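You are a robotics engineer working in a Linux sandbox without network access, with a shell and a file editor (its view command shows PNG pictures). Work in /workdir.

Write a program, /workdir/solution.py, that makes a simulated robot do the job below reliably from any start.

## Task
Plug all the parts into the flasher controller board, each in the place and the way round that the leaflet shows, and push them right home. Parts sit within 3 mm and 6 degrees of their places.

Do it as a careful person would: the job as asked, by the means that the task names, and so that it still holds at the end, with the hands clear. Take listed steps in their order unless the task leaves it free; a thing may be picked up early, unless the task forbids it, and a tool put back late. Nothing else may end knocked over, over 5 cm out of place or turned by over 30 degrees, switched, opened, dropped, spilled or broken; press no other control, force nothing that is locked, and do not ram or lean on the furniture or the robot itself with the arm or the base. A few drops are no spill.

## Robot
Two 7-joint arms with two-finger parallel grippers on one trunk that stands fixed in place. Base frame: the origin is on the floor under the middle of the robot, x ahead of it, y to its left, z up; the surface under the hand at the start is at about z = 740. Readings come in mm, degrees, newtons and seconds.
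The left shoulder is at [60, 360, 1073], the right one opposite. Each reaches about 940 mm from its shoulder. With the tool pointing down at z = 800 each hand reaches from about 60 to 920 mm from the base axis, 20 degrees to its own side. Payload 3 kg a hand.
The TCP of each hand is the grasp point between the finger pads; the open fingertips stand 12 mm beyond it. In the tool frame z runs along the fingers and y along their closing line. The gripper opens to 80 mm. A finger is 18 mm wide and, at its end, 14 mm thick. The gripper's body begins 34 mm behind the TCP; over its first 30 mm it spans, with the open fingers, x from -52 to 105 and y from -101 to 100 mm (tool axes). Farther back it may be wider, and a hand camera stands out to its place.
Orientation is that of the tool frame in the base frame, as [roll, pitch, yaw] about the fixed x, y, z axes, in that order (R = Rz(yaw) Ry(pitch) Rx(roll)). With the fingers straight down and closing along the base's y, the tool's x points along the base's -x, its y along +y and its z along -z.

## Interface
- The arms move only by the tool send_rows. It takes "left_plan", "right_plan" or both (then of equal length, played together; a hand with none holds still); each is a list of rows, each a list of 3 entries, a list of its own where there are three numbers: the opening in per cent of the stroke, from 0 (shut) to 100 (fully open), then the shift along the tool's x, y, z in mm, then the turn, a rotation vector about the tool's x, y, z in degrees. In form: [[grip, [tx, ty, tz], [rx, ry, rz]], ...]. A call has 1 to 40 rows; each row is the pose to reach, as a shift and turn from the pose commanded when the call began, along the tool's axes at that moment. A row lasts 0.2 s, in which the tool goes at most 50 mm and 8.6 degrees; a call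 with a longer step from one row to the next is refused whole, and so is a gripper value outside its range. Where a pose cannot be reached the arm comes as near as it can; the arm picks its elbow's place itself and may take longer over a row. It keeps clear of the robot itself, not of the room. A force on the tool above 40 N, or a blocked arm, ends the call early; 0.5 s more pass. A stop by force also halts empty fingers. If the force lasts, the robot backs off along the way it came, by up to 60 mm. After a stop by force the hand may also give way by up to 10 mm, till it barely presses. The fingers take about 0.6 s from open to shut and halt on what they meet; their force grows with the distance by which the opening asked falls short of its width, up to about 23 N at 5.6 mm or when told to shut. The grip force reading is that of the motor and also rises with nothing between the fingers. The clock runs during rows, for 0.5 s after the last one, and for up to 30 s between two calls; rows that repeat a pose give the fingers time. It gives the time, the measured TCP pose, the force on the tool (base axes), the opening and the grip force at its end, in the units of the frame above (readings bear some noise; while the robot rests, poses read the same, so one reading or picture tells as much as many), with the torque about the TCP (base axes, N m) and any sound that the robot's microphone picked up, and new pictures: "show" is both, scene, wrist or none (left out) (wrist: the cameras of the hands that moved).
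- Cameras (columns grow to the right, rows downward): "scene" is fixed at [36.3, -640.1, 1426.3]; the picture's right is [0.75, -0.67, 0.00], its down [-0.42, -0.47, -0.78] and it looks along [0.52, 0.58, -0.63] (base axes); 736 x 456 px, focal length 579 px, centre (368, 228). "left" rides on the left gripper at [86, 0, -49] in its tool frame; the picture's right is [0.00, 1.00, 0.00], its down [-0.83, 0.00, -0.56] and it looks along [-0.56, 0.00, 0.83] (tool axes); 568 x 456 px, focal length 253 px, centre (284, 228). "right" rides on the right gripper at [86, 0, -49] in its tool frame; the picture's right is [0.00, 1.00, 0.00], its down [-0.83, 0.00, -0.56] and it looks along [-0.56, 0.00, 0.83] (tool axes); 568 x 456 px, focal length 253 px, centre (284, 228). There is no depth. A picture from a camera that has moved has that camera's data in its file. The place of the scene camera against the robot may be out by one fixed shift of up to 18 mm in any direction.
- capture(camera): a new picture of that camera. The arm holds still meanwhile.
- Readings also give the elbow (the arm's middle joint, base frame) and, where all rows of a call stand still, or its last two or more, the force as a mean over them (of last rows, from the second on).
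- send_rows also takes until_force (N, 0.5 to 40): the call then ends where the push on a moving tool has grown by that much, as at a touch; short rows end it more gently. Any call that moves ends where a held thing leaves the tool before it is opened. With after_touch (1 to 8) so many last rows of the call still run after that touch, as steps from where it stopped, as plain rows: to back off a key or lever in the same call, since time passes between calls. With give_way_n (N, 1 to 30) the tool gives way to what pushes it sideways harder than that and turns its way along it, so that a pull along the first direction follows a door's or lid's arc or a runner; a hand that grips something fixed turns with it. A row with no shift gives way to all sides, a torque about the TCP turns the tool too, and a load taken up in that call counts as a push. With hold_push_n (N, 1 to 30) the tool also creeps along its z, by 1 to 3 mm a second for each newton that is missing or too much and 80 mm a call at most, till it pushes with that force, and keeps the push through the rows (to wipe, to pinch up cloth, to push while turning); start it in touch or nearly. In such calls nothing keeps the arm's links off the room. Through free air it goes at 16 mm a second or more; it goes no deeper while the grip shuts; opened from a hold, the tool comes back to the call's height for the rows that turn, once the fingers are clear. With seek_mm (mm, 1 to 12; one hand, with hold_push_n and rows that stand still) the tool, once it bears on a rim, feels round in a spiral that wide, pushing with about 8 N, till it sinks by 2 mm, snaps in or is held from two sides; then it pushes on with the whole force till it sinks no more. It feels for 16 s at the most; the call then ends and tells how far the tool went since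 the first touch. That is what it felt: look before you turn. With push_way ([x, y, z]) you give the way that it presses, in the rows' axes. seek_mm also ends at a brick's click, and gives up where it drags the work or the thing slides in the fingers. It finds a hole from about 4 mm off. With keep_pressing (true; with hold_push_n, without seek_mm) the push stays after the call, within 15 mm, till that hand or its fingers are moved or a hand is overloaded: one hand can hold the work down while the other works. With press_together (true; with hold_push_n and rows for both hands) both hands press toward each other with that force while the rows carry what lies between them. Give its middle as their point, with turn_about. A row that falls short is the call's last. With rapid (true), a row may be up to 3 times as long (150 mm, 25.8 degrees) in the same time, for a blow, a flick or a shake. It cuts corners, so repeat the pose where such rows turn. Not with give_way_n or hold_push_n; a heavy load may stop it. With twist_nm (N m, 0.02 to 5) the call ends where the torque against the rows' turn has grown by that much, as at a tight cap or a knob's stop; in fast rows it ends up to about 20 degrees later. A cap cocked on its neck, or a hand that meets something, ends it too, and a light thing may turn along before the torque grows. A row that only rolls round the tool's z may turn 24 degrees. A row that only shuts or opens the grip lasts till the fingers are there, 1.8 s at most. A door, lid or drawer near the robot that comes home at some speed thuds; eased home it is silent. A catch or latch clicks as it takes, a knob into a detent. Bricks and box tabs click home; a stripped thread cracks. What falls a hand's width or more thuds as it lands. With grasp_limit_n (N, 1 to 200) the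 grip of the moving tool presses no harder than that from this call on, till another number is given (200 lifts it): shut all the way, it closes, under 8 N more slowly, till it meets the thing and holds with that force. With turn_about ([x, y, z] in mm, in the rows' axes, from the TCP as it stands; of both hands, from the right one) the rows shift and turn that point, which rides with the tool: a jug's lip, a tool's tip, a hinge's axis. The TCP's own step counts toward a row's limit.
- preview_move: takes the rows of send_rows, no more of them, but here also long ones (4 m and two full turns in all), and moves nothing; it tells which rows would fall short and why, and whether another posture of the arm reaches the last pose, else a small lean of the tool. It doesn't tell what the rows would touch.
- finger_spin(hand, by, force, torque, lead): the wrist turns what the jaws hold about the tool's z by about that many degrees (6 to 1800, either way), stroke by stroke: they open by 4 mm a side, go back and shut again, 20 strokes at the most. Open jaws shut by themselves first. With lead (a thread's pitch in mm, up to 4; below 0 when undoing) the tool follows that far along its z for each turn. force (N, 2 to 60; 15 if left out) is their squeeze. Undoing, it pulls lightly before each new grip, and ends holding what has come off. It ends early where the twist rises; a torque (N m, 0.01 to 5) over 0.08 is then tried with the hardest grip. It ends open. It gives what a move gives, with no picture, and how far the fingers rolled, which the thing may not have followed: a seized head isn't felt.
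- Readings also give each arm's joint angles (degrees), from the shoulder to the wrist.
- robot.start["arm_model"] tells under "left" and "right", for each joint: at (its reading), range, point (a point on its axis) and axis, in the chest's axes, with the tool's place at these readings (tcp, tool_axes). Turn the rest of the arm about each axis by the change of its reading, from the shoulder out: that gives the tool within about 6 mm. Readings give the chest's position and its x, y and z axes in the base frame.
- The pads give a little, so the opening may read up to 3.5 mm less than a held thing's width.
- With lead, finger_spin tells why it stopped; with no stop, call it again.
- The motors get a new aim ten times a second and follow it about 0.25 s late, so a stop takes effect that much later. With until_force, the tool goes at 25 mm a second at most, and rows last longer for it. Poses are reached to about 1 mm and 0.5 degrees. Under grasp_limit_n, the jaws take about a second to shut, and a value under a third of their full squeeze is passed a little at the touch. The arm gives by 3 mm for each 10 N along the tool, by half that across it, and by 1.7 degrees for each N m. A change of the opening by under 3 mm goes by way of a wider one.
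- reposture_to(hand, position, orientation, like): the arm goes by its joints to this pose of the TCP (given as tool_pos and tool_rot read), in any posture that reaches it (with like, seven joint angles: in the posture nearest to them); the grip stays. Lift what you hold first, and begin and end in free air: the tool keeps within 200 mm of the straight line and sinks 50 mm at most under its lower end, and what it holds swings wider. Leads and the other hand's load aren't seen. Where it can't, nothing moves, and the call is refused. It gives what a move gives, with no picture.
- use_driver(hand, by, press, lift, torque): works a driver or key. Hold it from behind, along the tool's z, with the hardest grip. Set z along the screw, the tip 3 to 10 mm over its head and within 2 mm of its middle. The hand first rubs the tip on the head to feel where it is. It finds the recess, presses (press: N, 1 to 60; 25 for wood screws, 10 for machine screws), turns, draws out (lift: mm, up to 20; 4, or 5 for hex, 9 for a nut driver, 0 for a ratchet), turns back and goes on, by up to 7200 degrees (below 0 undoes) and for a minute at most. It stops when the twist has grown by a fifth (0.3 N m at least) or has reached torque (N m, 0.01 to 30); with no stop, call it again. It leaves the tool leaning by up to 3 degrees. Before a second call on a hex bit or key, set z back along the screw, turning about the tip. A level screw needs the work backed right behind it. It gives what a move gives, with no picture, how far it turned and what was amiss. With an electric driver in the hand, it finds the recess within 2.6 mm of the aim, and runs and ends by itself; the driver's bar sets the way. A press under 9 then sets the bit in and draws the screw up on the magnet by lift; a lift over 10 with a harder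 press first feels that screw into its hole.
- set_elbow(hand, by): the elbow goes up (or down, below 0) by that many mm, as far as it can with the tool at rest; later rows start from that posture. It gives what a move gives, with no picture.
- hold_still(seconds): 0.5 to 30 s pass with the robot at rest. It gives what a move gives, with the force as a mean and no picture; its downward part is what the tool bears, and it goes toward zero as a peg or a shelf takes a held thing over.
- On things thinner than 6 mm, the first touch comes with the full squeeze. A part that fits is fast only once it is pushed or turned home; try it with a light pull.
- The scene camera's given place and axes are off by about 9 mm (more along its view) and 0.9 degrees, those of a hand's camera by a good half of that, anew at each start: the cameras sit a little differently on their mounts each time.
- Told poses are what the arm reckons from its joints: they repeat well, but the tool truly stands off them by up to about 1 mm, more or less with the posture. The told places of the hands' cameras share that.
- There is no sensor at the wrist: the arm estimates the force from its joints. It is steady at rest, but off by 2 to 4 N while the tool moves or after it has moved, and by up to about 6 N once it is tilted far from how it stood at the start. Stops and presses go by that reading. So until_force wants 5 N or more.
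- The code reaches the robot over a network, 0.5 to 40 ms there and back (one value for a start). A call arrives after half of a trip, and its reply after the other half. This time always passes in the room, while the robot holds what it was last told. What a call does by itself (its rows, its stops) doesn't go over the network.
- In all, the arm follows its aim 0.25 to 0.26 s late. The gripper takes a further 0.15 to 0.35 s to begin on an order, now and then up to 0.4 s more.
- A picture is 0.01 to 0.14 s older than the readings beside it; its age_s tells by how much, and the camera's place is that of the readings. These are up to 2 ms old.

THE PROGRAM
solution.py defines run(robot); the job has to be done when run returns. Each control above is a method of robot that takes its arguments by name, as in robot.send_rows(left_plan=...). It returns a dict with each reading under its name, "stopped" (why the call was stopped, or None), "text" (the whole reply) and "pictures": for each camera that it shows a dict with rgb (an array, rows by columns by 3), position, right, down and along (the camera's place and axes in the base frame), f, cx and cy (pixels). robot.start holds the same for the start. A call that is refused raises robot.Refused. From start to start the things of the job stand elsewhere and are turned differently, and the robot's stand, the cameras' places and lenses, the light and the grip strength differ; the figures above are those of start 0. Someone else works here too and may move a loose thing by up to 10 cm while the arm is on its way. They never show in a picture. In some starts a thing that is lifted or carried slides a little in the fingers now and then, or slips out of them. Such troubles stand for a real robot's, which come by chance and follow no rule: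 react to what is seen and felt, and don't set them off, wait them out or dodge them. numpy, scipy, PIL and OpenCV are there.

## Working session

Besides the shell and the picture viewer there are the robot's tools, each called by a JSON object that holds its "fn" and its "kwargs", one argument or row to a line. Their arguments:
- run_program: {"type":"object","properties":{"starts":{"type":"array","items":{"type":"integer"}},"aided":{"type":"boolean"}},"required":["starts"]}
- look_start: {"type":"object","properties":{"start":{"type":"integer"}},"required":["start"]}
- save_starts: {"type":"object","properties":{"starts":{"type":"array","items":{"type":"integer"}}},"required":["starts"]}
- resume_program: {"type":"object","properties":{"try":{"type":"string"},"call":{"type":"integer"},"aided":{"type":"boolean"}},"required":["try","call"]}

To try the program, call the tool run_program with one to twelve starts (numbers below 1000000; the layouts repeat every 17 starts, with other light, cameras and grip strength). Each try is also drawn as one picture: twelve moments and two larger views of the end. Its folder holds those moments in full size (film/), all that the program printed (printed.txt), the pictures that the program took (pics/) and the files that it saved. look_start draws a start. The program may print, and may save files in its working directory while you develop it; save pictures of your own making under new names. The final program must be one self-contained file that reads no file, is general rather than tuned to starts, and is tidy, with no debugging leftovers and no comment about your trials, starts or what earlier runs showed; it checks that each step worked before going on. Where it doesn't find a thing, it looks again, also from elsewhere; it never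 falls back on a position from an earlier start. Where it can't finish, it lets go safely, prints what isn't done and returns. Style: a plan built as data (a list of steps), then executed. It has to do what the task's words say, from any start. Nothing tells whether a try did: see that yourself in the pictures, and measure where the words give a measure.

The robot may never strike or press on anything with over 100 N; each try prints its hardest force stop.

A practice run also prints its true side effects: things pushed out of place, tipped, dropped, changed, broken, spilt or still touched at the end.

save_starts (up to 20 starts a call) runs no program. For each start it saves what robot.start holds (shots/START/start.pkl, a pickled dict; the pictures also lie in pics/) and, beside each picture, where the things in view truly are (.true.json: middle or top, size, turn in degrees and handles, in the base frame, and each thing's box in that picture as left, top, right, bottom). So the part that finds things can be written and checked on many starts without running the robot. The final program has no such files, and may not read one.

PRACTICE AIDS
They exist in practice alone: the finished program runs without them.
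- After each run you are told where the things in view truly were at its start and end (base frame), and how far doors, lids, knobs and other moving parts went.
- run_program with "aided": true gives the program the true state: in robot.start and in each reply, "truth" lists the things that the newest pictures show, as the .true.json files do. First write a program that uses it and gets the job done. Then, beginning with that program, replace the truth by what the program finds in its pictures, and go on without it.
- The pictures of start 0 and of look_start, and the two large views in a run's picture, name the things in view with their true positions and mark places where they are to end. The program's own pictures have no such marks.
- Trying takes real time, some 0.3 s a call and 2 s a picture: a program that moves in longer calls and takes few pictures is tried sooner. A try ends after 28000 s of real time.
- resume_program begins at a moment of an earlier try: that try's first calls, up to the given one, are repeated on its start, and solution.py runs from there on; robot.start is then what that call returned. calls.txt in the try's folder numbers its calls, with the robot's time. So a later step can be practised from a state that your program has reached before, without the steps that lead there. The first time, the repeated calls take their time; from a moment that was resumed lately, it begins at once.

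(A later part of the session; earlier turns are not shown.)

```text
[242]   looked 3 missing [] last ('blue fuse', array([721.,  33., 742.]), np.float64(0.55))
[242] FUSE 3 [721.  33. 742.] up 0.0 l~(14,15|-0,15 w19+9)
[246]   look [-1.4  0.   0.1] merit 0.87 lead 0.0 calls 1
[252]   held [ 0.2  0.2 -0.3] [-0.  -0.5  0.2] true [ 0.8 -0.2  0.5]
[258]   look [-0.  -0.5  0.1] merit 0.89 lead 0.0 calls 1
[258] FUSE 3 [438.  62. 742.] up 0.0 l>(-180,45|-0,-43 w19+9)
blue fuse for FUSE 3: it isn't where it was
[270]   looked 3 missing [] last ('blue fuse', array([416., 153., 743.]), np.float64(0.93))
[270] FUSE 3 [416. 153. 743.] up 0.0 r>(-181,45|-0,-43 w19+9)
[275]   look [-1.3  1.9  0.1] merit 0.94 lead 0.0 calls 1
[282]   held [0.7 0.1 0.9] [-0.7 -1.7  0.2] true [ 0.1 -0.2  0.5]
[285]   push True off [-0.7  0.6 -0.7] snap 
[288]   seat True [ 0.7  0.1  0.3 -0.   0.1 -0.1] merit 0.67 calls 1
[288] FUSE 2 [ 433. -117.  743.] up 0.0 r>(54,42|-0,-46 w19+9)
[292]   look [0.8 1.  0.2] merit 0.97 lead 0.0 calls 1
[298]   held [ 0.7 -0.2  0.9] [ 0.1 -1.7 -0.1] true [-0.4 -0.2  0.5]
[301]   push True off [-0.7  0.2 -0.6] snap 
[304]   seat True [ 0.4  0.3  0.2 -0.  -0.1  0. ] merit 0.84 calls 1
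[304] FUSE 1 [472. 317. 743.] up 0.0 l~(12,-0|-45,0 w19+9)
[309]   look [-0.2 -0.4  0.2] merit 0.87 lead 0.0 calls 1
red fuse for FUSE 1: the left arm was held up: stopped in row 1 (left hand): the held thing left the tool; the commanded pose is now the measured one
[323]   looked 3 missing [] last ('red fuse', array([472., 316., 742.]), np.float64(0.94))
[323] FUSE 1 [472. 316. 742.] up 0.0 l~(-167,-0|0,-0 w19+9)
[327]   look [-0.2 -0.   0.3] merit 0.96 lead 0.0 calls 1
[335]   held [-0.4  0.3 -0.1] [ 0.2 -0.5 -0. ] true [ 1.2 -0.1  0.7]
[341]   look [-0.3 -0.5 -0.1] merit 0.95 lead 0.0 calls 1
[341] FUSE 1 [438. 222. 742.] up 0.0 r>(-179,45|-0,-43 w19+9)
[346]   look [-1.8  2.5  0.2] merit 0.95 lead 0.0 calls 1
[354]   held [0.1 0.2 0.5] [-0.7 -1.9  0.4] true [-0.2  0.1  0.2]
[357]   push True off [-0.8  0.3 -1. ] snap 
[361]   seat True [ 0.   0.3  0.1 -0.1  0.1 -0. ] merit 0.82 calls 1
All the parts are plugged in.

start 13: the program ran to its end; ended at 725 s after 370 calls; force stops 1, the hardest at 40 N; side effects: none; picture: runs/013_start13/film.png
truly, at the start (base frame, mm): relay middle [604.0, 126.0, 758.0], turned -126.0 degrees; red fuse middle [337.0, 47.0, 742.0], turned -65.0 degrees; green terminal plug middle [497.0, 337.0, 760.0], turned -85.0 degrees; relay middle [599.0, 187.0, 758.0], turned 161.0 degrees; yellow fuse middle [319.0, -6.0, 742.0], turned 110.0 degrees; green terminal plug middle [632.0, 240.0, 751.0], turned 137.0 degrees; relay middle [561.0, -91.0, 758.0], turned -153.0 degrees; blue fuse middle [602.0, 80.0, 742.0], turned -74.0 degrees; green terminal plug middle [608.0, -73.0, 751.0], turned 34.0 degrees; timer card middle [451.0, -164.0, 769.0], turned -90.0 degrees; buzzer middle [589.0, 20.0, 752.0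], turned 117.0 degrees; black knob middle [307.0, 95.0, 749.0], turned -139.0 degrees; parts holder middle [499.0, 314.0, 748.0], turned -85.0 degrees; leaflet middle [768.0, -16.0, 873.0], turned -99.0 degrees; parts holder middle [409.0, -142.0, 748.0], turned -90.0 degrees
truly, at the end (base frame, mm): relay middle [485.0, 118.0, 786.0], turned -90.0 degrees; red fuse middle [443.0, 160.0, 779.0], turned 90.0 degrees; green terminal plug middle [527.0, 76.0, 780.0], turned -90.0 degrees; relay middle [485.0, 160.0, 786.0], turned -90.0 degrees; yellow fuse middle [443.0, 118.0, 779.0], turned 90.0 degrees; green terminal plug middle [527.0, 160.0, 779.0], turned -90.0 degrees; relay middle [485.0, 76.0, 786.0], turned -89.0 degrees; blue fuse middle [443.0, 76.0, 779.0], turned 90.0 degrees; green terminal plug middle [527.0, 118.0, 780.0], turned -90.0 degrees; buzzer middle [445.0, 30.0, 780.0], turned 91.0 degrees; black knob middle [445.0, -22.0, 783.0], turned -139.0 degrees; yellow plug middle [401.0, -534.0, 746.0], turned 103.0 degrees; yellow plug middle [445.0, -534.0, 746.0], turned 93.0 degrees; blue plug middle [345.0, -534.0, 746.0], turned 100.0 degrees; blue plug middle [301.0, -534.0, 746.0], turned 97.0 degrees; yellow lead middle [423.0, -413.0, 742.0]
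ZZER: it has been moved
[202]   look [ 0.5  3.9 -0.3] merit 0.81 lead 0.0 calls 1
buzzer for BUZZER: it has been moved
[204]   look [-0.2 -0.2  0. ] merit 0.77 lead 0.0 calls 1
[211]   look [-0.7 -3.3  0.4] merit 0.92 lead 0.0 calls 1
[214]   blades 118 True calls 12 [117.0]
[214] BUZZER [587.  18. 754.] up 1.0 l>(-32,-0|-60,0 w23+9)
[219]   look [-0.1  2.2 -0.3] merit 0.99 lead 0.0 calls 1
[225]   held [-0.5 -0.1  0.1] [-0.2  0.1  0.1] true [-0.8  0.1  1.5]
[228]   push True off [ 0.6 -0.5 -3.7] snap 
[232]   seat True [ 0.2  0.1  0.8  0.1 -0.2  0. ] merit 0.98 calls 1
[232] FUSE 3 [602.  80. 742.] up 0.0 l~(16,-0|0,0 w19+9)
[236]   look [-0.4  0.4  0.1] merit 0.90 lead 0.0 calls 1
[243]   held [-0.4 -0.2 -0.6] [-0.3  0.3 -0. ] true [-0.   0.1 -0. ]
[249]   look [-0.1  0.2  0.2] merit 0.91 lead 0.0 calls 1
[249] FUSE 3 [629. 222. 742.] up 0.0 r>(-0,-30|-180,59 w19+9)
[254]   look [ 0.7 -0.7  0.4] merit 0.88 lead 0.0 calls 1
[261]   held [ 0.1 -1.1  0.2] [ 0.   0.8 -0.1] true [-0.1  1.1  0.2]
[264]   push True off [ 0.1  0.8 -0.7] snap 
[267]   seat True [-0.2  0.5  0.  -0.3 -0.1  0.1] merit 0.54 calls 1
[267] FUSE 2 [318.  -6. 742.] up 0.0 l~(-160,-0|0,-0 w19+9)
[272]   look [-0.1  0.8  0.2] merit 0.86 lead 0.0 calls 1
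yellow fuse for FUSE 2: the fingers shut to 24.6 mm
[278] FUSE 2 [318.  -5. 742.] up 0.0 l~(21,-0|-180,-0 w19+9)
[282]   look [0.5 0.3 0.4] merit 0.85 lead 0.0 calls 1
[289]   held [-0.1 -0.   0.1] [-0.2  2.3 -0.1] true [ 0.7 -0.3  0.7]
[298]   look [-0.8  0.1  0.2] merit 0.77 lead 0.0 calls 4
[298] FUSE 2 [629. 222. 742.] up 0.0 r>(1,-30|-180,58 w19+9)
[303]   look [ 2.  -0.4  0.7] merit 0.89 lead 0.0 calls 1
[310]   held [-2.7 -1.2  1.9] [ 0.1 -2.7 -0.1] true [ 3.3  1.3 -1.8]
[313]   push True off [-0.2  1.  -4.4] snap 
[320]   seat True [-0.   0.7  0.1 -0.4 -0.  -0.1] merit 0.71 calls 5
[320] FUSE 1 [337.  47. 742.] up 0.0 r~(25,-0|45,-0 w19+9)
[324]   look [0.7 0.2 0.2] merit 0.98 lead 0.0 calls 1
[330]   held [-0.   0.  -0.7] [-0.1  0.6 -0. ] true [-0.2  0.3  0.7]
[336]   look [-0.9  0.2  0. ] merit 0.96 lead 0.0 calls 1
[336] FUSE 1 [ 565. -129.  742.] up 0.0 r>(45,-30|-180,58 w19+9)
[340]   look [ 0.1 -0.5  0.5] merit 0.95 lead 0.0 calls 1
[346]   held [-0.4 -1.3 -1.2] [ 0.   0.6 -0.1] true [-0.5  1.2  1.3]
[349]   push True off [-0.7  0.6  0.6] snap 
[356]   seat False [-0.3  0.5 10.1 -0.2 -0.2 -0.1] merit 0.83 calls 5
[363]   pressed
[368]   seat True [-0.4  0.4  0.4  1.7 -0.1 -0.2] merit 0.86 calls 5
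All the parts are plugged in.

start 14: the program ran to its end; ended at 627 s after 317 calls; force stops 0; side effects: none; picture: runs/013_start14/film.png
truly, at the start (base frame, mm): relay middle [456.0, 5.0, 758.0], turned -104.0 degrees; red fuse middle [504.0, -84.0, 742.0], turned -94.0 degrees; green terminal plug middle [484.0, 257.0, 751.0], turned -110.0 degrees; relay middle [504.0, 55.0, 758.0], turned 78.0 degrees; yellow fuse middle [495.0, -186.0, 742.0], turned -89.0 degrees; green terminal plug middle [734.0, 197.0, 747.0], turned 84.0 degrees; relay middle [772.0, -35.0, 758.0], turned -25.0 degrees; blue fuse middle [755.0, 142.0, 742.0], turned 128.0 degrees; green terminal plug middle [726.0, -268.0, 751.0], turned 68.0 degrees; orange terminal plug middle [622.0, -271.0, 760.0], turned 83.0 degrees; timer card middle [664.0, -275.0, 769.0], turned -97.0 degrees; buzzer middle [760.0, -121.0, 752.0], turned -132.0 degrees; black knob middle [626.0, -345.0, 749.0], turned -36.0 degrees; parts holder middle [633.0, 182.0, 748.0], turned -90.0 degrees; blue lead middle [473.0, -513.0, 742.0]; parts holder middle [625.0, -248.0, 748.0], turned -97.0 degrees
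truly, at the end (base frame, mm): relay middle [635.0, -24.0, 786.0], turned -90.0 degrees; red fuse middle [593.0, 60.0, 779.0], turned 90.0 degrees; green terminal plug middle [677.0, 60.0, 779.0], turned -90.0 degrees; relay middle [635.0, 60.0, 786.0], turned -90.0 degrees; yellow fuse middle [593.0, 18.0, 779.0], turned 90.0 degrees; green terminal plug middle [677.0, -24.0, 779.0], turned -90.0 degrees; relay middle [635.0, 18.0, 786.0], turned -90.0 degrees; blue fuse middle [593.0, -24.0, 779.0], turned 90.0 degrees; green terminal plug middle [677.0, 18.0, 779.0], turned -90.0 degrees; orange terminal plug middle [677.0, -118.0, 779.0], turned -90.0 degrees; timer card middle [636.0, -92.0, 789.0], turned -89.0 degrees; buzzer middle [595.0, -70.0, 780.0], turned -90.0 degrees; black knob middle [595.0, -122.0, 783.0], turned 57.0 degrees; blue plug middle [451.0, -634.0, 746.0], turned 97.0 degrees; blue lead middle [473.0, -513.0, 742.0]; blue plug middle [495.0, -634.0, 746.0], turned 100.0 degrees
(-26,-0|-90,-0 w16+9)
[173]   look [ 0.6 -0.7  0. ] merit 1.09 lead 4.2 calls 1
[179]   held [ 0.1 -0.  -0.1] [-0.5  0.5  0.9] true [1.2 0.  0.1]
[182]   push True off [ 0.2 -0.7 -0.3] snap 
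[185]   seat True [ 0.7 -0.1 -0.9 -0.7 -0.8 -0.2] merit 0.78 calls 1
[185] RELAY 3 [455.   6. 758.] up 1.0 r>(74,-0|90,-0 w16+9)
[189]   look [ 0.3 -2.1  0.4] merit 1.07 lead 4.0 calls 1
[195]   held [-1.7 -0.1 -0.2] [-0.3 -0.2  0.3] true [-0.3 -0.   0.5]
[198]   push True off [ 0.1 -0.  -0.6] snap 
[201]   seat True [-0.5  0.1 -0.4  0.1  0.4 -0.1] merit 0.83 calls 1
[201] RATE [ 626. -345.  749.] up 1.0 r>(-30,-0|60,-0 w18+9)
[205]   look [0.4 0.3 0.3] merit 1.05 lead 0.0 calls 1
[211]   held [-0.5  0.4 -0.5] [0.6 0.1 0.1] true [-0.2 -0.5  0.5]
[214]   push True off [ 0.  -0.2  0.4] snap seek
[217]   seat True [-0.5  0.4  1.   0.6  0.2  0. ] merit 0.88 calls 1
[219]   look [-0.6 -2.3  0.3] merit 0.92 lead 0.0 calls 1
[224]   look [-0.9  1.   0.2] merit 0.85 lead 0.0 calls 1
[227]   blades 48 True calls 10 [-132.0]
[227] BUZZER [ 759. -123.  752.] up 1.0 r>(-12,-0|30,0 w23+9)
[231]   look [1.  2.1 0.4] merit 1.05 lead 0.0 calls 1
[237]   held [ 0.3  0.2 -0.3] [-0.1 -0.3  0. ] true [-1.2 -0.   0.8]
[240]   push True off [-0.3 -0.5  0.3] snap seek
[243]   seat True [-0.4  0.5  1.1  0.2  0.4  0. ] merit 1.12 calls 1
[243] FUSE 3 [755. 142. 742.] up 0.0 l~(-142,-0|0,-0 w19+9)
[248]   look [-0.6  0.6 -0. ] merit 0.69 lead 0.0 calls 1
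[254]   held [ 0.4 -0.   0.1] [-0.1 -0.3  0. ] true [ 0.5 -0.8  0.4]
[260]   look [ 0.4 -0.   0.1] merit 0.90 lead 0.0 calls 1
[260] FUSE 3 [486.  61. 742.] up 0.0 l>(-180,45|-0,-43 w19+9)
[264]   look [-1.5  0.5  0.1] merit 0.91 lead 0.0 calls 1
[271]   held [ 0.7 -0.1  0.7] [-0.  -0.4  0.1] true [ 0.4 -0.1  0.7]
[274]   push True off [ 0.4 -0.3 -2.9] snap 
[278]   seat True [-0.3  0.   0.3 -0.  -0.2 -0. ] merit 0.67 calls 1
[278] FUSE 2 [ 494. -186.  742.] up 0.0 l>(-179,45|-0,-43 w19+9)
[282]   look [0.2 1.4 0.4] merit 0.90 lead 0.0 calls 1
[289]   held [0.2 0.1 0.4] [-0.5 -0.9  0.3] true [ 0.2 -0.6  0.5]
[292]   push True off [ 0.7  0.3 -3.1] snap 
[296]   seat True [-0.1  0.3  0.2 -0.  -0.  -0. ] merit 0.74 calls 1
[296] FUSE 1 [504. -84. 742.] up 0.0 r>(-185,45|-0,-43 w19+9)
[301]   look [ 1.  -1.4  0.3] merit 0.97 lead 0.0 calls 1
[309]   held [ 0.   0.  -0.7] [ 0.3 -0.7 -0.2] true [0.  0.9 0.8]
[312]   push True off [ 0.3  0.  -1.2] snap 
[315]   seat True [ 0.6  0.3  0.2  0.  -0.1 -0.2] merit 0.87 calls 1
All the parts are plugged in.

start 15: the program ran to its end; ended at 614 s after 323 calls; force stops 1, the hardest at 40 N; side effects: none; picture: runs/013_start15/film.png
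truly, at the start (base frame, mm): relay middle [481.0, 225.0, 758.0], turned 75.0 degrees; red fuse middle [421.0, 55.0, 742.0], turned 171.0 degrees; green terminal plug middle [591.0, 254.0, 760.0], turned -86.0 degrees; relay middle [729.0, 13.0, 758.0], turned -27.0 degrees; yellow fuse middle [466.0, 12.0, 742.0], turned -151.0 degrees; green terminal plug middle [697.0, 85.0, 751.0], turned -91.0 degrees; relay middle [701.0, 140.0, 758.0], turned -58.0 degrees; blue fuse middle [568.0, 334.0, 742.0], turned -36.0 degrees; green terminal plug middle [730.0, -211.0, 751.0], turned -149.0 degrees; orange terminal plug middle [699.0, -286.0, 751.0], turned 130.0 degrees; timer card middle [639.0, -216.0, 769.0], turned -91.0 degrees; buzzer middle [426.0, -36.0, 752.0], turned -52.0 degrees; black knob middle [444.0, -169.0, 749.0], turned -155.0 degrees; parts holder middle [593.0, 231.0, 748.0], turned -86.0 degrees; parts holder middle [598.0, -192.0, 748.0], turned -91.0 degrees; blue lead middle [423.0, -462.0, 742.0]
truly, at the end (base frame, mm): relay middle [585.0, 26.0, 786.0], turned -90.0 degrees; red fuse middle [543.0, 110.0, 779.0], turned 90.0 degrees; green terminal plug middle [627.0, 68.0, 779.0], turned -90.0 degrees; relay middle [585.0, 68.0, 786.0], turned -90.0 degrees; yellow fuse middle [543.0, 68.0, 779.0], turned 90.0 degrees; green terminal plug middle [627.0, 110.0, 779.0], turned -90.0 degrees; relay middle [585.0, 110.0, 786.0], turned -90.0 degrees; blue fuse middle [543.0, 26.0, 779.0], turned 90.0 degrees; green terminal plug middle [627.0, 26.0, 779.0], turned -90.0 degrees; orange terminal plug middle [627.0, -68.0, 780.0], turned -91.0 degrees; timer card middle [586.0, -42.0, 789.0], turned -90.0 degrees; buzzer middle [545.0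, -20.0, 780.0], turned -91.0 degrees; black knob middle [545.0, -72.0, 783.0], turned -153.0 degrees; blue plug middle [401.0, -584.0, 746.0], turned 97.0 degrees; blue plug middle [445.0, -584.0, 746.0], turned 100.0 degrees; yellow plug middle [501.0, -584.0, 746.0], turned 103.0 degrees
   seat True [ 0.6  0.2 -0.7  0.2 -0.6 -0.4] merit 0.81 calls 1
[163] RATE [ 444. -170.  749.] up 1.0 r>(12,-0|15,-0 w18+9)
[168]   look [0.5 0.4 0.3] merit 1.06 lead 0.0 calls 1
[174]   held [ 0.3 -0.4 -1.3] [-1.5  0.5  0. ] true [-0.3  0.7  1.1]
[177]   push True off [-0.5  0.1  0.8] snap 
[180]   seat True [-0.7 -0.2  1.3  0.   0.2  0. ] merit 0.97 calls 1
[182]   look [0.7 0.  0.9] merit 0.87 lead 0.0 calls 1
[189]   look [-1.8  1.  -0. ] merit 0.80 lead 0.0 calls 1
[192]   blades 128 True calls 12 [-52.0]
[192] BUZZER [425. -36. 753.] up 1.0 r>(38,-0|0,0 w23+9)
[197]   look [ 1.5 -1.   0.4] merit 1.08 lead 0.0 calls 1
[203]   held [0.8 0.1 0.4] [ 0.1 -0.3 -0. ] true [-0.6 -0.3  0.9]
[206]   push True off [-0.4  0.2  0.6] snap 
[209]   seat True [-0.1  0.2  0.8  0.2 -0.1  0. ] merit 1.05 calls 1
[209] FUSE 3 [568. 334. 742.] up 0.0 l>(55,-30|-180,58 w19+9)
[214]   look [-0.1 -0.3  0. ] merit 0.83 lead 0.0 calls 1
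[222]   held [-5.7 -0.3  3.1] [-0.1 -5.1  0.1] true [ 6.6 -0.4 -2.4]
[225]   push True off [-0.6 -0.2 -7.4] snap 
[229]   seat True [-0.   0.8 -0.  -0.5 -0.  -0.2] merit 0.52 calls 1
[229] FUSE 2 [466.  12. 742.] up 0.0 l>(-61,-30|-180,58 w19+9)
yellow fuse for FUSE 2: it isn't where it was
[240]   looked 3 missing [] last ('yellow fuse', array([467.,  85., 742.]), np.float64(0.91))
[240] FUSE 2 [467.  85. 742.] up 0.0 l>(-60,-30|-180,58 w19+9)
[245]   look [-0.3 -0.4  0.3] merit 0.83 lead 0.0 calls 1
[252]   held [-3.9 -0.1  1.5] [-0.2 -5.7  0.2] true [ 4.5 -0.6 -1. ]
[255]   push False off [ 1.7 -0.4 -2.2]  
[258]   held [ 0.1 -0.3  0.1] [-0.2  0.5  0.1] true [ 4.4 -0.   0.2]
[261]   push False off [ 0.2 -1.2 -5. ]  
[264]   held [ 5.2 -0.2  1. ] [ 0.3 27.9 -0.1] true [ 0.8  0.4 -0.7]
[267]   push True off [-0.1  0.1 -3.4] snap 
[275]   seat False [-0.1  0.2  2.7  4.5 -0.9 -0.4] merit 0.84 calls 5
[280]   pressed
[285]   seat True [-0.4  0.5  0.2  1.4 -0.1 -0.5] merit 0.83 calls 5
[285] FUSE 1 [421.  54. 743.] up 0.0 l~(-99,-0|-0,-0 w19+9)
[289]   look [ 0.1 -0.6  0.2] merit 0.93 lead 0.0 calls 1
[296]   held [ 0.1  0.  -0.4] [-0.  -0.4  0.2] true [0.1 0.5 1.2]
[302]   look [0.1 0.3 0. ] merit 0.93 lead 0.0 calls 1
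[302] FUSE 1 [454. 206. 742.] up 0.0 r>(-180,45|0,-43 w19+9)
[307]   look [-0.   1.8  0.2] merit 0.94 lead 0.0 calls 1
[314]   held [ 0.5 -0.2  0.7] [ 0.7 -2.8 -0.2] true [ 0.6  0.4 -0.1]
[317]   push True off [ 0.7 -0.3 -2.1] snap 
[321]   seat True [-0.1  0.5  0.2  0.  -0.  -0. ] merit 0.84 calls 1
All the parts are plugged in.

start 16: the program ran to its end; ended at 1496 s after 794 calls; force stops 0; side effects: fc buzzer on the floor; picture: runs/013_start16/film.png
truly, at the start (base frame, mm): relay middle [677.0, 159.0, 758.0], turned 32.0 degrees; red fuse middle [449.0, 64.0, 742.0], turned 29.0 degrees; green terminal plug middle [506.0, 207.0, 751.0], turned 165.0 degrees; relay middle [514.0, 45.0, 758.0], turned -165.0 degrees; yellow fuse middle [529.0, -267.0, 742.0], turned 75.0 degrees; green terminal plug middle [772.0, 202.0, 751.0], turned 68.0 degrees; relay middle [753.0, -124.0, 758.0], turned 130.0 degrees; blue fuse middle [509.0, 137.0, 742.0], turned -25.0 degrees; green terminal plug middle [708.0, -57.0, 757.0], turned 101.0 degrees; orange terminal plug middle [750.0, -13.0, 751.0], turned 26.0 degrees; timer card middle [686.0, -223.0, 769.0], turned -84.0 degrees; buzzer middle [519.0, -175.0, 752.0], turned -29.0 degrees; black knob middle [491.0, -59.0, 749.0], turned -102.0 degrees; parts holder middle [642.0, -204.0, 748.0], turned -84.0 degrees; parts holder middle [633.0, 232.0, 748.0], turned -90.0 degrees; blue lead middle [473.0, -462.0, 742.0]
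truly, at the end (base frame, mm): relay middle [635.0, 110.0, 786.0], turned -90.0 degrees; red fuse middle [593.0, 110.0, 779.0], turned 90.0 degrees; green terminal plug middle [677.0, 26.0, 779.0], turned -90.0 degrees; relay middle [635.0, 68.0, 786.0], turned -90.0 degrees; yellow fuse middle [593.0, 68.0, 779.0], turned 90.0 degrees; green terminal plug middle [677.0, 110.0, 779.0], turned -91.0 degrees; relay middle [635.0, 27.0, 786.0], turned -90.0 degrees; blue fuse middle [593.0, 26.0, 779.0], turned 90.0 degrees; green terminal plug middle [677.0, 68.0, 779.0], turned -90.0 degrees; orange terminal plug middle [677.0, -68.0, 779.0], turned -90.0 degrees; timer card middle [635.0, -42.0, 789.0], turned -90.0 degrees; black knob middle [595.0, -72.0, 783.0], turned -106.0 degrees; blue plug middle [451.0, -584.0, 746.0], turned 97.0 degrees; blue plug middle [495.0, -584.0, 746.0], turned 100.0 degrees; blue lead middle [473.0, -462.0, 742.0]; yellow plug middle [551.0, -584.0, 746.0], turned 103.0 degrees
s 1
[473]   held [ 0.1 -0.7 -0.3] [ 0.  -1.  -0.2] true [-0.7 -0.5  0.4]
[479]   look [ 0.4 -0.1  0.3] merit 0.89 lead 0.0 calls 1
[479] FUSE 2 [486. 142. 742.] up 0.0 l>(-90,-30|-180,58 w19+9)
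[483]   look [-0.8 -0.4  0.2] merit 0.80 lead 0.0 calls 1
[490]   held [0.2 0.5 0.2] [-0.1  0.8 -0.1] true [ 0.6 -0.5 -0.4]
[493]   push True off [-0.1 -0.4 -1.5] snap 
[496]   seat True [-0.1  0.4  0.1 -0.3 -0.1  0.1] merit 0.71 calls 1
[496] FUSE 1 [448.  64. 742.] up 0.0 r>(-241,-30|-180,58 w19+9)
[501]   look [ 1.  -1.1  0. ] merit 0.89 lead 0.0 calls 1
[507]   held [-0.4 -0.8 -0.4] [ 0.   0.9 -0.1] true [-0.5  0.7  0.7]
[510]   push True off [-0.1  0.4  0.3] snap 
[515]   seat True [-0.2  0.4  0.1 -0.3 -0.1 -0.2] merit 0.76 calls 3
[550]   looked 14 missing ['buzzer'] last []
[550] stock 0  ['buzzer']
[556]   looked 3 missing ['buzzer'] last []
[564]   looked 3 missing ['buzzer'] last []
[572]   looked 3 missing ['buzzer'] last []
[578]   looked 3 missing ['buzzer'] last []
[582]   looked 2 missing ['buzzer'] last []
[586]   looked 2 missing ['buzzer'] last []
[592]   looked 3 missing ['buzzer'] last []
[598]   looked 3 missing ['buzzer'] last []
[606]   looked 3 missing ['buzzer'] last []
[610]   looked 2 missing ['buzzer'] last []
[616]   looked 3 missing ['buzzer'] last []
[622]   looked 3 missing ['buzzer'] last []
[626]   looked 2 missing ['buzzer'] last []
[632]   looked 3 missing ['buzzer'] last []
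[632] BUZZER NONE
[665]   looked 14 missing ['buzzer'] last []
[665] stock 0  ['buzzer']
[671]   looked 3 missing ['buzzer'] last []
[679]   looked 3 missing ['buzzer'] last []
[687]   looked 3 missing [] last ('buzzer', array([394., -93., 751.]), np.float64(0.5))
[687] BUZZER [394. -93. 751.] up -0.0 r~(-269,58|75,-32 w25+9)
buzzer for BUZZER: it isn't where it was
[698]   looked 3 missing ['buzzer'] last []
[704]   looked 3 missing ['buzzer'] last []
[712]   looked 3 missing ['buzzer'] last []
[720]   looked 3 missing ['buzzer'] last []
[726]   looked 3 missing ['buzzer'] last []
[734]   looked 3 missing ['buzzer'] last []
[742]   looked 3 missing ['buzzer'] last []
[748]   looked 3 missing ['buzzer'] last []
[756]   looked 3 missing ['buzzer'] last []
[762]   looked 2 missing ['buzzer'] last []
[770]   looked 3 missing ['buzzer'] last []
[776]   looked 2 missing ['buzzer'] last []
[782]   looked 2 missing ['buzzer'] last []
[788]   looked 3 missing ['buzzer'] last []
[792]   looked 2 missing ['buzzer'] last []
[792] BUZZER NONE
Not done: buzzer into BUZZER
```

```bash
cd /workdir; ls; ls runs | tail -20; wc -l src/*; cat dev/rec.py; cat runs/013_start16/printed.txt | cut -c1-220 | head -150
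```

```text
dev
pics
runs
shots
solution.py
src
start0
tmp
010_start6
010_start7
010_start8
010_start9
011_start0
012_start2
012_start3
012_start4
013_start10
013_start11
013_start12
013_start13
013_start14
013_start15
013_start16
013_start5
013_start6
013_start7
013_start8
013_start9
   166 src/a_geometry.py
   145 src/b_shapes.py
   125 src/c_kit.py
   251 src/d_vision.py
   169 src/e_scene.py
   255 src/f_parts.py
   224 src/g_arm.py
   348 src/h_plan.py
   255 src/i_look.py
   250 src/j_job.py
  2188 total


# ---- DEV ONLY: recording ----
import pickle, traceback, time as _time
class _Rec:
    def __init__(s, r):
        s.r, s.start, s.Refused, s.log, s.n = r, r.start, r.Refused, [], 0
        s.log.append(('start', {}, s.strip(r.start)))
    def strip(s, reply):
        out = dict(reply)
        out['pictures'] = {c: {k: v for k, v in p.items() if k != 'rgb'} for c, p in (reply.get('pictures') or {}).items()}
        return out
    def __getattr__(s, name):
        def call(**kw):
            s.n += 1
            try: reply = getattr(s.r, name)(**kw)
            except s.Refused as e:
                s.log.append((name, kw, str(e))); raise
            s.log.append((name, kw, s.strip(reply)))
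            return reply
        return call
_REC = None
_EVENTS = []
def _ev(tag, **data):
    _EVENTS.append((_REC.n if _REC else 0, tag, data))
def _wrap(cls, name, after=None):
    f = getattr(cls, name)
    def g(self, *a, **k):
        n0 = _REC.n
        r = f(self, *a, **k)
        if after: after(self, r, n0, *a, **k)
        return r
    setattr(cls, name, g)
def _p(*a): print(f'[{_REC.n}]', *a, flush=True)
def _desc(m):
    put = m.goal @ inverse(m.grasp.held)
    return f"{m.arm.name[0]}{'>' if m.plugs_in else '~'}({tool_yaw(m.grasp.pick):.0f},{tool_tilt(m.grasp.pick):.0f}|{tool_yaw(put):.0f},{tool_tilt(put):.0f} w{m.grasp.width:.0f}+{m.grasp.opening-m.grasp.width:.0f})"
_wrap(Job, 'choose', lambda s, r, n, step: _p(step.socket, 'NONE') if r is None else (_ev('choose', socket=step.socket, pose=r[0].pose, goal=r[1].goal), _p(step.socket, r[0].centre.round(), f'up {r[0].pose[2,2]:.1f}', _desc(r[1]))))
_wrap(Job, 'take_stock', lambda s, r, n, *a: _p('stock', len(s.scene.loose), ' '.join(f'{p.merit:.2f}' for p in s.scene.loose), [k.name for k in s.missing()]))
_wrap(Job, 'look_for_missing', lambda s, r, n, pics: _p('  looked', len(pics), 'missing', [k.name for k in s.missing()], 'last', s.scene.loose and (s.scene.loose[-1].kind.name, s.scene.loose[-1].centre.round(), round(s.scene.loose[-1].merit, 2))))
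_wrap(Job, 'look_at', lambda s, r, n, arm, part: _p(f'  look {(r.centre-part.centre).round(1)} merit {r.merit:.2f} lead {r.lead:.1f} calls {_REC.n-n}'))
_wrap(Job, 'find_blades', lambda s, r, n, b: (_ev('blades', pose=r.pose), _p(f'  blades {bearing(r.pose[:3,0]):.0f} {r.blades_seen} calls {_REC.n-n}', [(t['yaw']) for t in s.arms[0].reading.get('truth') or [] if t['name'] == 'buzzer'])))
_wrap(Job, 'seat_of', lambda s, r, n, arm, kind, goal: _p(f'  seat {r[1]} {step_between(goal, r[0].pose).round(1)} merit {r[0].merit:.2f} calls {_REC.n-n}'))
_wrap(Job, 'push_in', lambda s, r, n, arm, goal: _p(f'  push {r} off {(arm.tool - arm.load.tool_for(goal))[:3,3].round(1)} {arm.sounds}', 'seek' * ('seek_mm' in _REC.log[-1][1])))
_oc = Job.carry_to
def _carry(s, arm, goal):
    before = arm.load.part.pose; c = arm.load.part.model.centre
    try: return _oc(s, arm, goal)
    finally:
        if _REC.log[-1][0] == 'capture':
            now = arm.load.part.pose; _ev('carried', held=now, before=before, kind=arm.load.part.kind.name)
            t = [apply(inverse(arm.tool), t['centre']) for t in _REC.log[-1][2].get('truth') or []]; t = [(x - apply(now, c)).round(1) for x in t if np.linalg.norm(x - apply(now, c)) < 20]
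            _p(f'  held {(apply(now, c) - apply(before, c)).round(1)} {rotation_vector(now @ inverse(before)).round(1)} true', *t)
Job.carry_to = _carry
_wrap(Job, 'put_back', lambda s, r, n, arm: _p('  put back at', arm.tool[:3,3].round()))
_wrap(Job, 'press_on', lambda s, r, n, part: _p('  pressed'))
_run = run
def run(robot):
    global _REC
    np.set_printoptions(suppress=True, precision=2, linewidth=170)
    _REC = _Rec(robot)
    try: _run(_REC)
    except Exception: traceback.print_exc()
    finally:
        if 'replay' not in type(robot).__dict__: pickle.dump((_REC.log, _EVENTS), open('rec.pkl', 'wb'))
[31]   looked 14 missing [] last ('timer card', array([ 686., -223.,  769.]), np.float64(0.63))
[31] stock 13 0.90 0.88 0.85 0.84 0.83 0.81 0.81 0.80 0.80 0.80 0.77 0.75 0.63 []
[31] 12 V IN [750. -13. 752.] up 1.0 r>(26,-0|-90,-0 w14+9)
[35]   look [ 0.4 -0.2  0. ] merit 0.90 lead 3.5 calls 1
[41]   held [ 0.1  0.1 -0.5] [0.1 0.3 0.2] true [ 0.6 -0.4  0.5]
[44]   push True off [0.3 0.5 0.1] snap 
[47]   seat True [-0.3 -0.1 -0.   0.1 -0.  -0.2] merit 0.68 calls 1
[47] LAMP 1 [772. 202. 752.] up 1.0 l>(-22,-0|-180,0 w16+9)
[52]   look [ 0.4 -0.4 -0.4] merit 0.94 lead 4.9 calls 1
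[58]   held [ 0.2  0.  -0.4] [-0.1 -0.7 -0.2] true [ 1.3  0.3 -0.3]
[61]   push True off [-1.1  0.2 -0.8] snap 
[64]   seat True [ 0.2  0.1  0.  -0.1 -0.  -0. ] merit 0.68 calls 1
[64] LAMP 2 [708. -57. 758.] up 1.0 r>(12,15|-180,15 w16+9)
[69]   look [ 0.2  0.4 -0.1] merit 0.90 lead 4.9 calls 1
[76]   held [-0.3  0.  -0.1] [ 0.1 -0.1  0.3] true [ 0.6 -0.5  0.1]
[79]   push True off [-0.4  0.3 -0.3] snap 
[82]   seat True [-0.   1.1  1.2  0.6 -0.9 -0.2] merit 0.63 calls 1
[82] LAMP 3 [506. 208. 752.] up 1.0 l>(-105,-0|-0,-0 w16+9)
[87]   look [-0.9 -0.4  0. ] merit 0.98 lead 5.0 calls 1
[93]   held [-0.2 -0.   0. ] [0.1 0.4 0.1] true [ 0.6 -0.7 -0.2]
[96]   push True off [ 0.6 -0.1 -0.5] snap 
[99]   seat True [ 0.5 -0.2  0.   0.6 -0.8  0.4] merit 0.70 calls 1
[99] TIMER [ 686. -223.  769.] up 1.0 r>(-264,-0|90,1 w5+9)
[107]   look [-0.4  0.1 -1.7] merit 0.74 lead 2.1 calls 4
[113]   held [-1.7 -0.3 -1.5] [0.5 0.9 0.1] true [ 0.8  0.3 -0.2]
[116]   push True off [ 0.5  0.9 -0.6] snap 
[119]   seat True [-0.1  0.1  0.2 -0.2 -0.   0.2] merit 0.65 calls 1
[119] RELAY 1 [677. 159. 758.] up 1.0 l>(32,-0|-90,-0 w16+9)
[124]   look [ 0.3  0.4 -0.2] merit 0.92 lead 4.1 calls 1
[130]   held [ 0.5 -0.   3. ] [ 0.5  0.5 -0.1] true [-0.6  0.3  0.8]
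[133]   push True off [0.2 0.2 0.2] snap 
[136]   seat True [ 0.   0.2  0.  -0.1  1.  -0.5] merit 0.76 calls 1
[136] RELAY 2 [514.  45. 759.] up 1.0 l>(15,-0|90,0 w16+9)
[140]   look [ 0.6  0.3 -0.5] merit 0.90 lead 4.1 calls 1
[146]   held [-0.4  0.  -0.8] [-0.1  1.9  0. ] true [1.2 0.1 0.2]
[149]   push True off [-0.1  1.1 -0.3] snap seek
[152]   seat True [-0.4 -0.2 -0.4 -0.6  0.7  1. ] merit 0.76 calls 1
[152] RELAY 3 [ 753. -125.  759.] up 1.0 r>(-50,-0|90,0 w16+9)
[157]   look [ 0.7  0.5 -0.6] merit 1.02 lead 4.1 calls 1
[163]   held [-1.   0.1 -0.2] [-0.2 -1.6 -0.1] true [ 1.1 -0.7 -0.1]
[166]   push True off [ 0.3  2.1 -0.5] snap seek
[169]   seat True [-1.   0.1 -0.2 -0.2 -0.6  0.2] merit 0.79 calls 1
[169] RATE [490. -60. 749.] up 1.0 r>(21,-0|15,0 w18+9)
[173]   look [ 0.4 -0.2  0.2] merit 1.04 lead 0.0 calls 1
[179]   held [-0.4 -0.5 -1. ] [-1.5  0.4  0. ] true [0.  0.3 0.9]
[182]   push True off [ 0.1 -0.3  0.2] snappop 
[185]   seat True [-0.6 -0.3  1.2 -0.   0.1 -0. ] merit 0.95 calls 1
buzzer for BUZZER: it isn't where it was
[196]   looked 3 missing [] last ('buzzer', array([ 515., -109.,  751.]), np.float64(0.83))
[196] BUZZER [ 515. -109.  751.] up 0.0 r~(-239,-27|-240,63 w25+9)
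[200]   look [-0.2 -1.1  0.3] merit 0.80 lead 0.0 calls 1
buzzer for BUZZER: the fingers shut to 21.1 mm
[205] BUZZER [ 515. -111.  752.] up -0.0 r~(-58,-0|-45,-1 w23+9)
[209]   look [-1.1  0.   0.5] merit 0.75 lead 0.0 calls 1
buzzer for BUZZER: it slipped out of the fingers
[223]   looked 3 missing ['buzzer'] last ('yellow fuse', array([ 528., -268.,  742.]), np.float64(0.8))
[231]   looked 3 missing ['buzzer'] last ('yellow fuse', array([ 528., -268.,  742.]), np.float64(0.8))
[239]   looked 3 missing ['buzzer'] last ('yellow fuse', array([ 528., -268.,  742.]), np.float64(0.8))
[245]   looked 3 missing ['buzzer'] last ('yellow fuse', array([ 528., -268.,  742.]), np.float64(0.8))
[251]   looked 3 missing ['buzzer'] last ('yellow fuse', array([ 528., -268.,  742.]), np.float64(0.8))
[259]   looked 3 missing ['buzzer'] last ('yellow fuse', array([ 528., -268.,  742.]), np.float64(0.8))
[265]   looked 3 missing ['buzzer'] last ('yellow fuse', array([ 528., -268.,  742.]), np.float64(0.8))
[273]   looked 3 missing ['buzzer'] last ('yellow fuse', array([ 528., -268.,  742.]), np.float64(0.8))
[279]   looked 3 missing ['buzzer'] last ('yellow fuse', array([ 528., -268.,  742.]), np.float64(0.8))
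[283]   looked 2 missing ['buzzer'] last ('yellow fuse', array([ 528., -268.,  742.]), np.float64(0.8))
[289]   looked 2 missing ['buzzer'] last ('yellow fuse', array([ 528., -268.,  742.]), np.float64(0.8))
[295]   looked 3 missing ['buzzer'] last ('yellow fuse', array([ 528., -268.,  742.]), np.float64(0.8))
[301]   looked 2 missing ['buzzer'] last ('yellow fuse', array([ 528., -268.,  742.]), np.float64(0.8))
[309]   looked 3 missing ['buzzer'] last ('yellow fuse', array([ 528., -268.,  742.]), np.float64(0.8))
[313]   looked 2 missing ['buzzer'] last ('yellow fuse', array([ 528., -268.,  742.]), np.float64(0.8))
[313] BUZZER NONE
[313] FUSE 3 [508. 137. 742.] up 0.0 l>(65,-33|-180,55 w19+9)
[318]   look [0.7 0.  0.5] merit 0.85 lead 0.0 calls 1
[326]   held [0.2 0.2 0. ] [-0.   0.5 -0.2] true [-0.1  0.1  0.7]
[329]   push True off [-0.2 -0.4 -0.5] snap 
[337]   seat True [-0.4  0.2  0.4 -0.1 -0.2  0. ] merit 0.78 calls 6
[337] FUSE 2 [ 528. -268.  742.] up 0.0 r~(-14,-0|-225,0 w19+9)
[342]   look [0.6 0.6 0.3] merit 0.85 lead 0.0 calls 1
[349]   held [-0.8 -0.1  0.4] [0.  0.5 0.2] true [ 0.1 -0.  -0.1]
[355]   look [ 0.3 -1.6 -0.2] merit 0.87 lead 0.0 calls 1
[355] FUSE 2 [487. -51. 742.] up 0.0 r>(-225,45|-0,-44 w19+9)
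[359]   look [ 0.3 -0.   0.4] merit 0.93 lead 0.0 calls 1
yellow fuse for FUSE 2: the right arm was held up: stopped in row 15 (right hand): the held thing left the tool; the commanded pose is now the measured one
[375]   looked 3 missing ['buzzer'] last ('yellow fuse', array([521.,   8., 742.]), np.float64(0.9))
[381]   looked 3 missing ['buzzer'] last ('yellow fuse', array([521.,   8., 742.]), np.float64(0.9))
[389]   looked 3 missing ['buzzer'] last ('yellow fuse', array([521.,   8., 742.]), np.float64(0.9))
[397]   looked 3 missing ['buzzer'] last ('yellow fuse', array([521.,   8., 742.]), np.float64(0.9))
[405]   looked 3 missing ['buzzer'] last ('yellow fuse', array([521.,   8., 742.]), np.float64(0.9))
[413]   looked 3 missing ['buzzer'] last ('yellow fuse', array([521.,   8., 742.]), np.float64(0.9))
[421]   looked 3 missing ['buzzer'] last ('yellow fuse', array([521.,   8., 742.]), np.float64(0.9))
[427]   looked 2 missing ['buzzer'] last ('yellow fuse', array([521.,   8., 742.]), np.float64(0.9))
[433]   looked 2 missing ['buzzer'] last ('yellow fuse', array([521.,   8., 742.]), np.float64(0.9))
[441]   looked 3 missing ['buzzer'] last ('yellow fuse', array([521.,   8., 742.]), np.float64(0.9))
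[447]   looked 3 missing ['buzzer'] last ('yellow fuse', array([521.,   8., 742.]), np.float64(0.9))
[455]   looked 3 missing ['buzzer'] last ('yellow fuse', array([521.,   8., 742.]), np.float64(0.9))
[461]   looked 3 missing [] last ('buzzer', array([393., -88., 751.]), np.float64(0.52))
[461] FUSE 2 [521.   8. 742.] up 0.0 l~(5,-0|0,0 w19+9)
[466]   look [-0.2  0.2  0.4] merit 0.91 lead 0.0 calls 1
[473]   held [ 0.1 -0.7 -0.3] [ 0.  -1.  -0.2] true [-0.7 -0.5  0.4]
[479]   look [ 0.4 -0.1  0.3] merit 0.89 lead 0.0 calls 1
[479] FUSE 2 [486. 142. 742.] up 0.0 l>(-90,-30|-180,58 w19+9)
[483]   look [-0.8 -0.4  0.2] merit 0.80 lead 0.0 calls 1
[490]   held [0.2 0.5 0.2] [-0.1  0.8 -0.1] true [ 0.6 -0.5 -0.4]
[493]   push True off [-0.1 -0.4 -1.5] snap 
[496]   seat True [-0.1  0.4  0.1 -0.3 -0.1  0.1] merit 0.71 calls 1
[496] FUSE 1 [448.  64. 742.] up 0.0 r>(-241,-30|-180,58 w19+9)
[501]   look [ 1.  -1.1  0. ] merit 0.89 lead 0.0 calls 1
[507]   held [-0.4 -0.8 -0.4] [ 0.   0.9 -0.1] true [-0.5  0.7  0.7]
[510]   push True off [-0.1  0.4  0.3] snap 
[515]   seat True [-0.2  0.4  0.1 -0.3 -0.1 -0.2] merit 0.76 calls 3
[550]   looked 14 missing ['buzzer'] last []
[550] stock 0  ['buzzer']
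[556]   looked 3 missing ['buzzer'] last []
[564]   looked 3 missing ['buzzer'] last []
[572]   looked 3 missing ['buzzer'] last []
[578]   looked 3 missing ['buzzer'] last []
[582]   looked 2 missing ['buzzer'] last []
[586]   looked 2 missing ['buzzer'] last []
[592]   looked 3 missing ['buzzer'] last []
[598]   looked 3 missing ['buzzer'] last []
[606]   looked 3 missing ['buzzer'] last []
[610]   looked 2 missing ['buzzer'] last []
[616]   looked 3 missing ['buzzer'] last []
[622]   looked 3 missing ['buzzer'] last []
[626]   looked 2 missing ['buzzer'] last []
[632]   looked 3 missing ['buzzer'] last []
[632] BUZZER NONE
[665]   looked 14 missing ['buzzer'] last []
[665] stock 0  ['buzzer']
[671]   looked 3 missing ['buzzer'] last []
[679]   looked 3 missing ['buzzer'] last []
[687]   looked 3 missing [] last ('buzzer', array([394., -93., 751.]), np.float64(0.5))
[687] BUZZER [394. -93. 751.] up -0.0 r~(-269,58|75,-32 w25+9)
buzzer for BUZZER: it isn't where it was
[698]   looked 3 missing ['buzzer'] last []
[704]   looked 3 missing ['buzzer'] last []
[712]   looked 3 missing ['buzzer'] last []
[720]   looked 3 missing ['buzzer'] last []
[726]   looked 3 missing ['buzzer'] last []
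[734]   looked 3 missing ['buzzer'] last []
[742]   looked 3 missing ['buzzer'] last []
[748]   looked 3 missing ['buzzer'] last []
[756]   looked 3 missing ['buzzer'] last []
[762]   looked 2 missing ['buzzer'] last []
[770]   looked 3 missing ['buzzer'] last []
[776]   looked 2 missing ['buzzer'] last []
[782]   looked 2 missing ['buzzer'] last []
[788]   looked 3 missing ['buzzer'] last []
[792]   looked 2 missing ['buzzer'] last []
[792] BUZZER NONE
```

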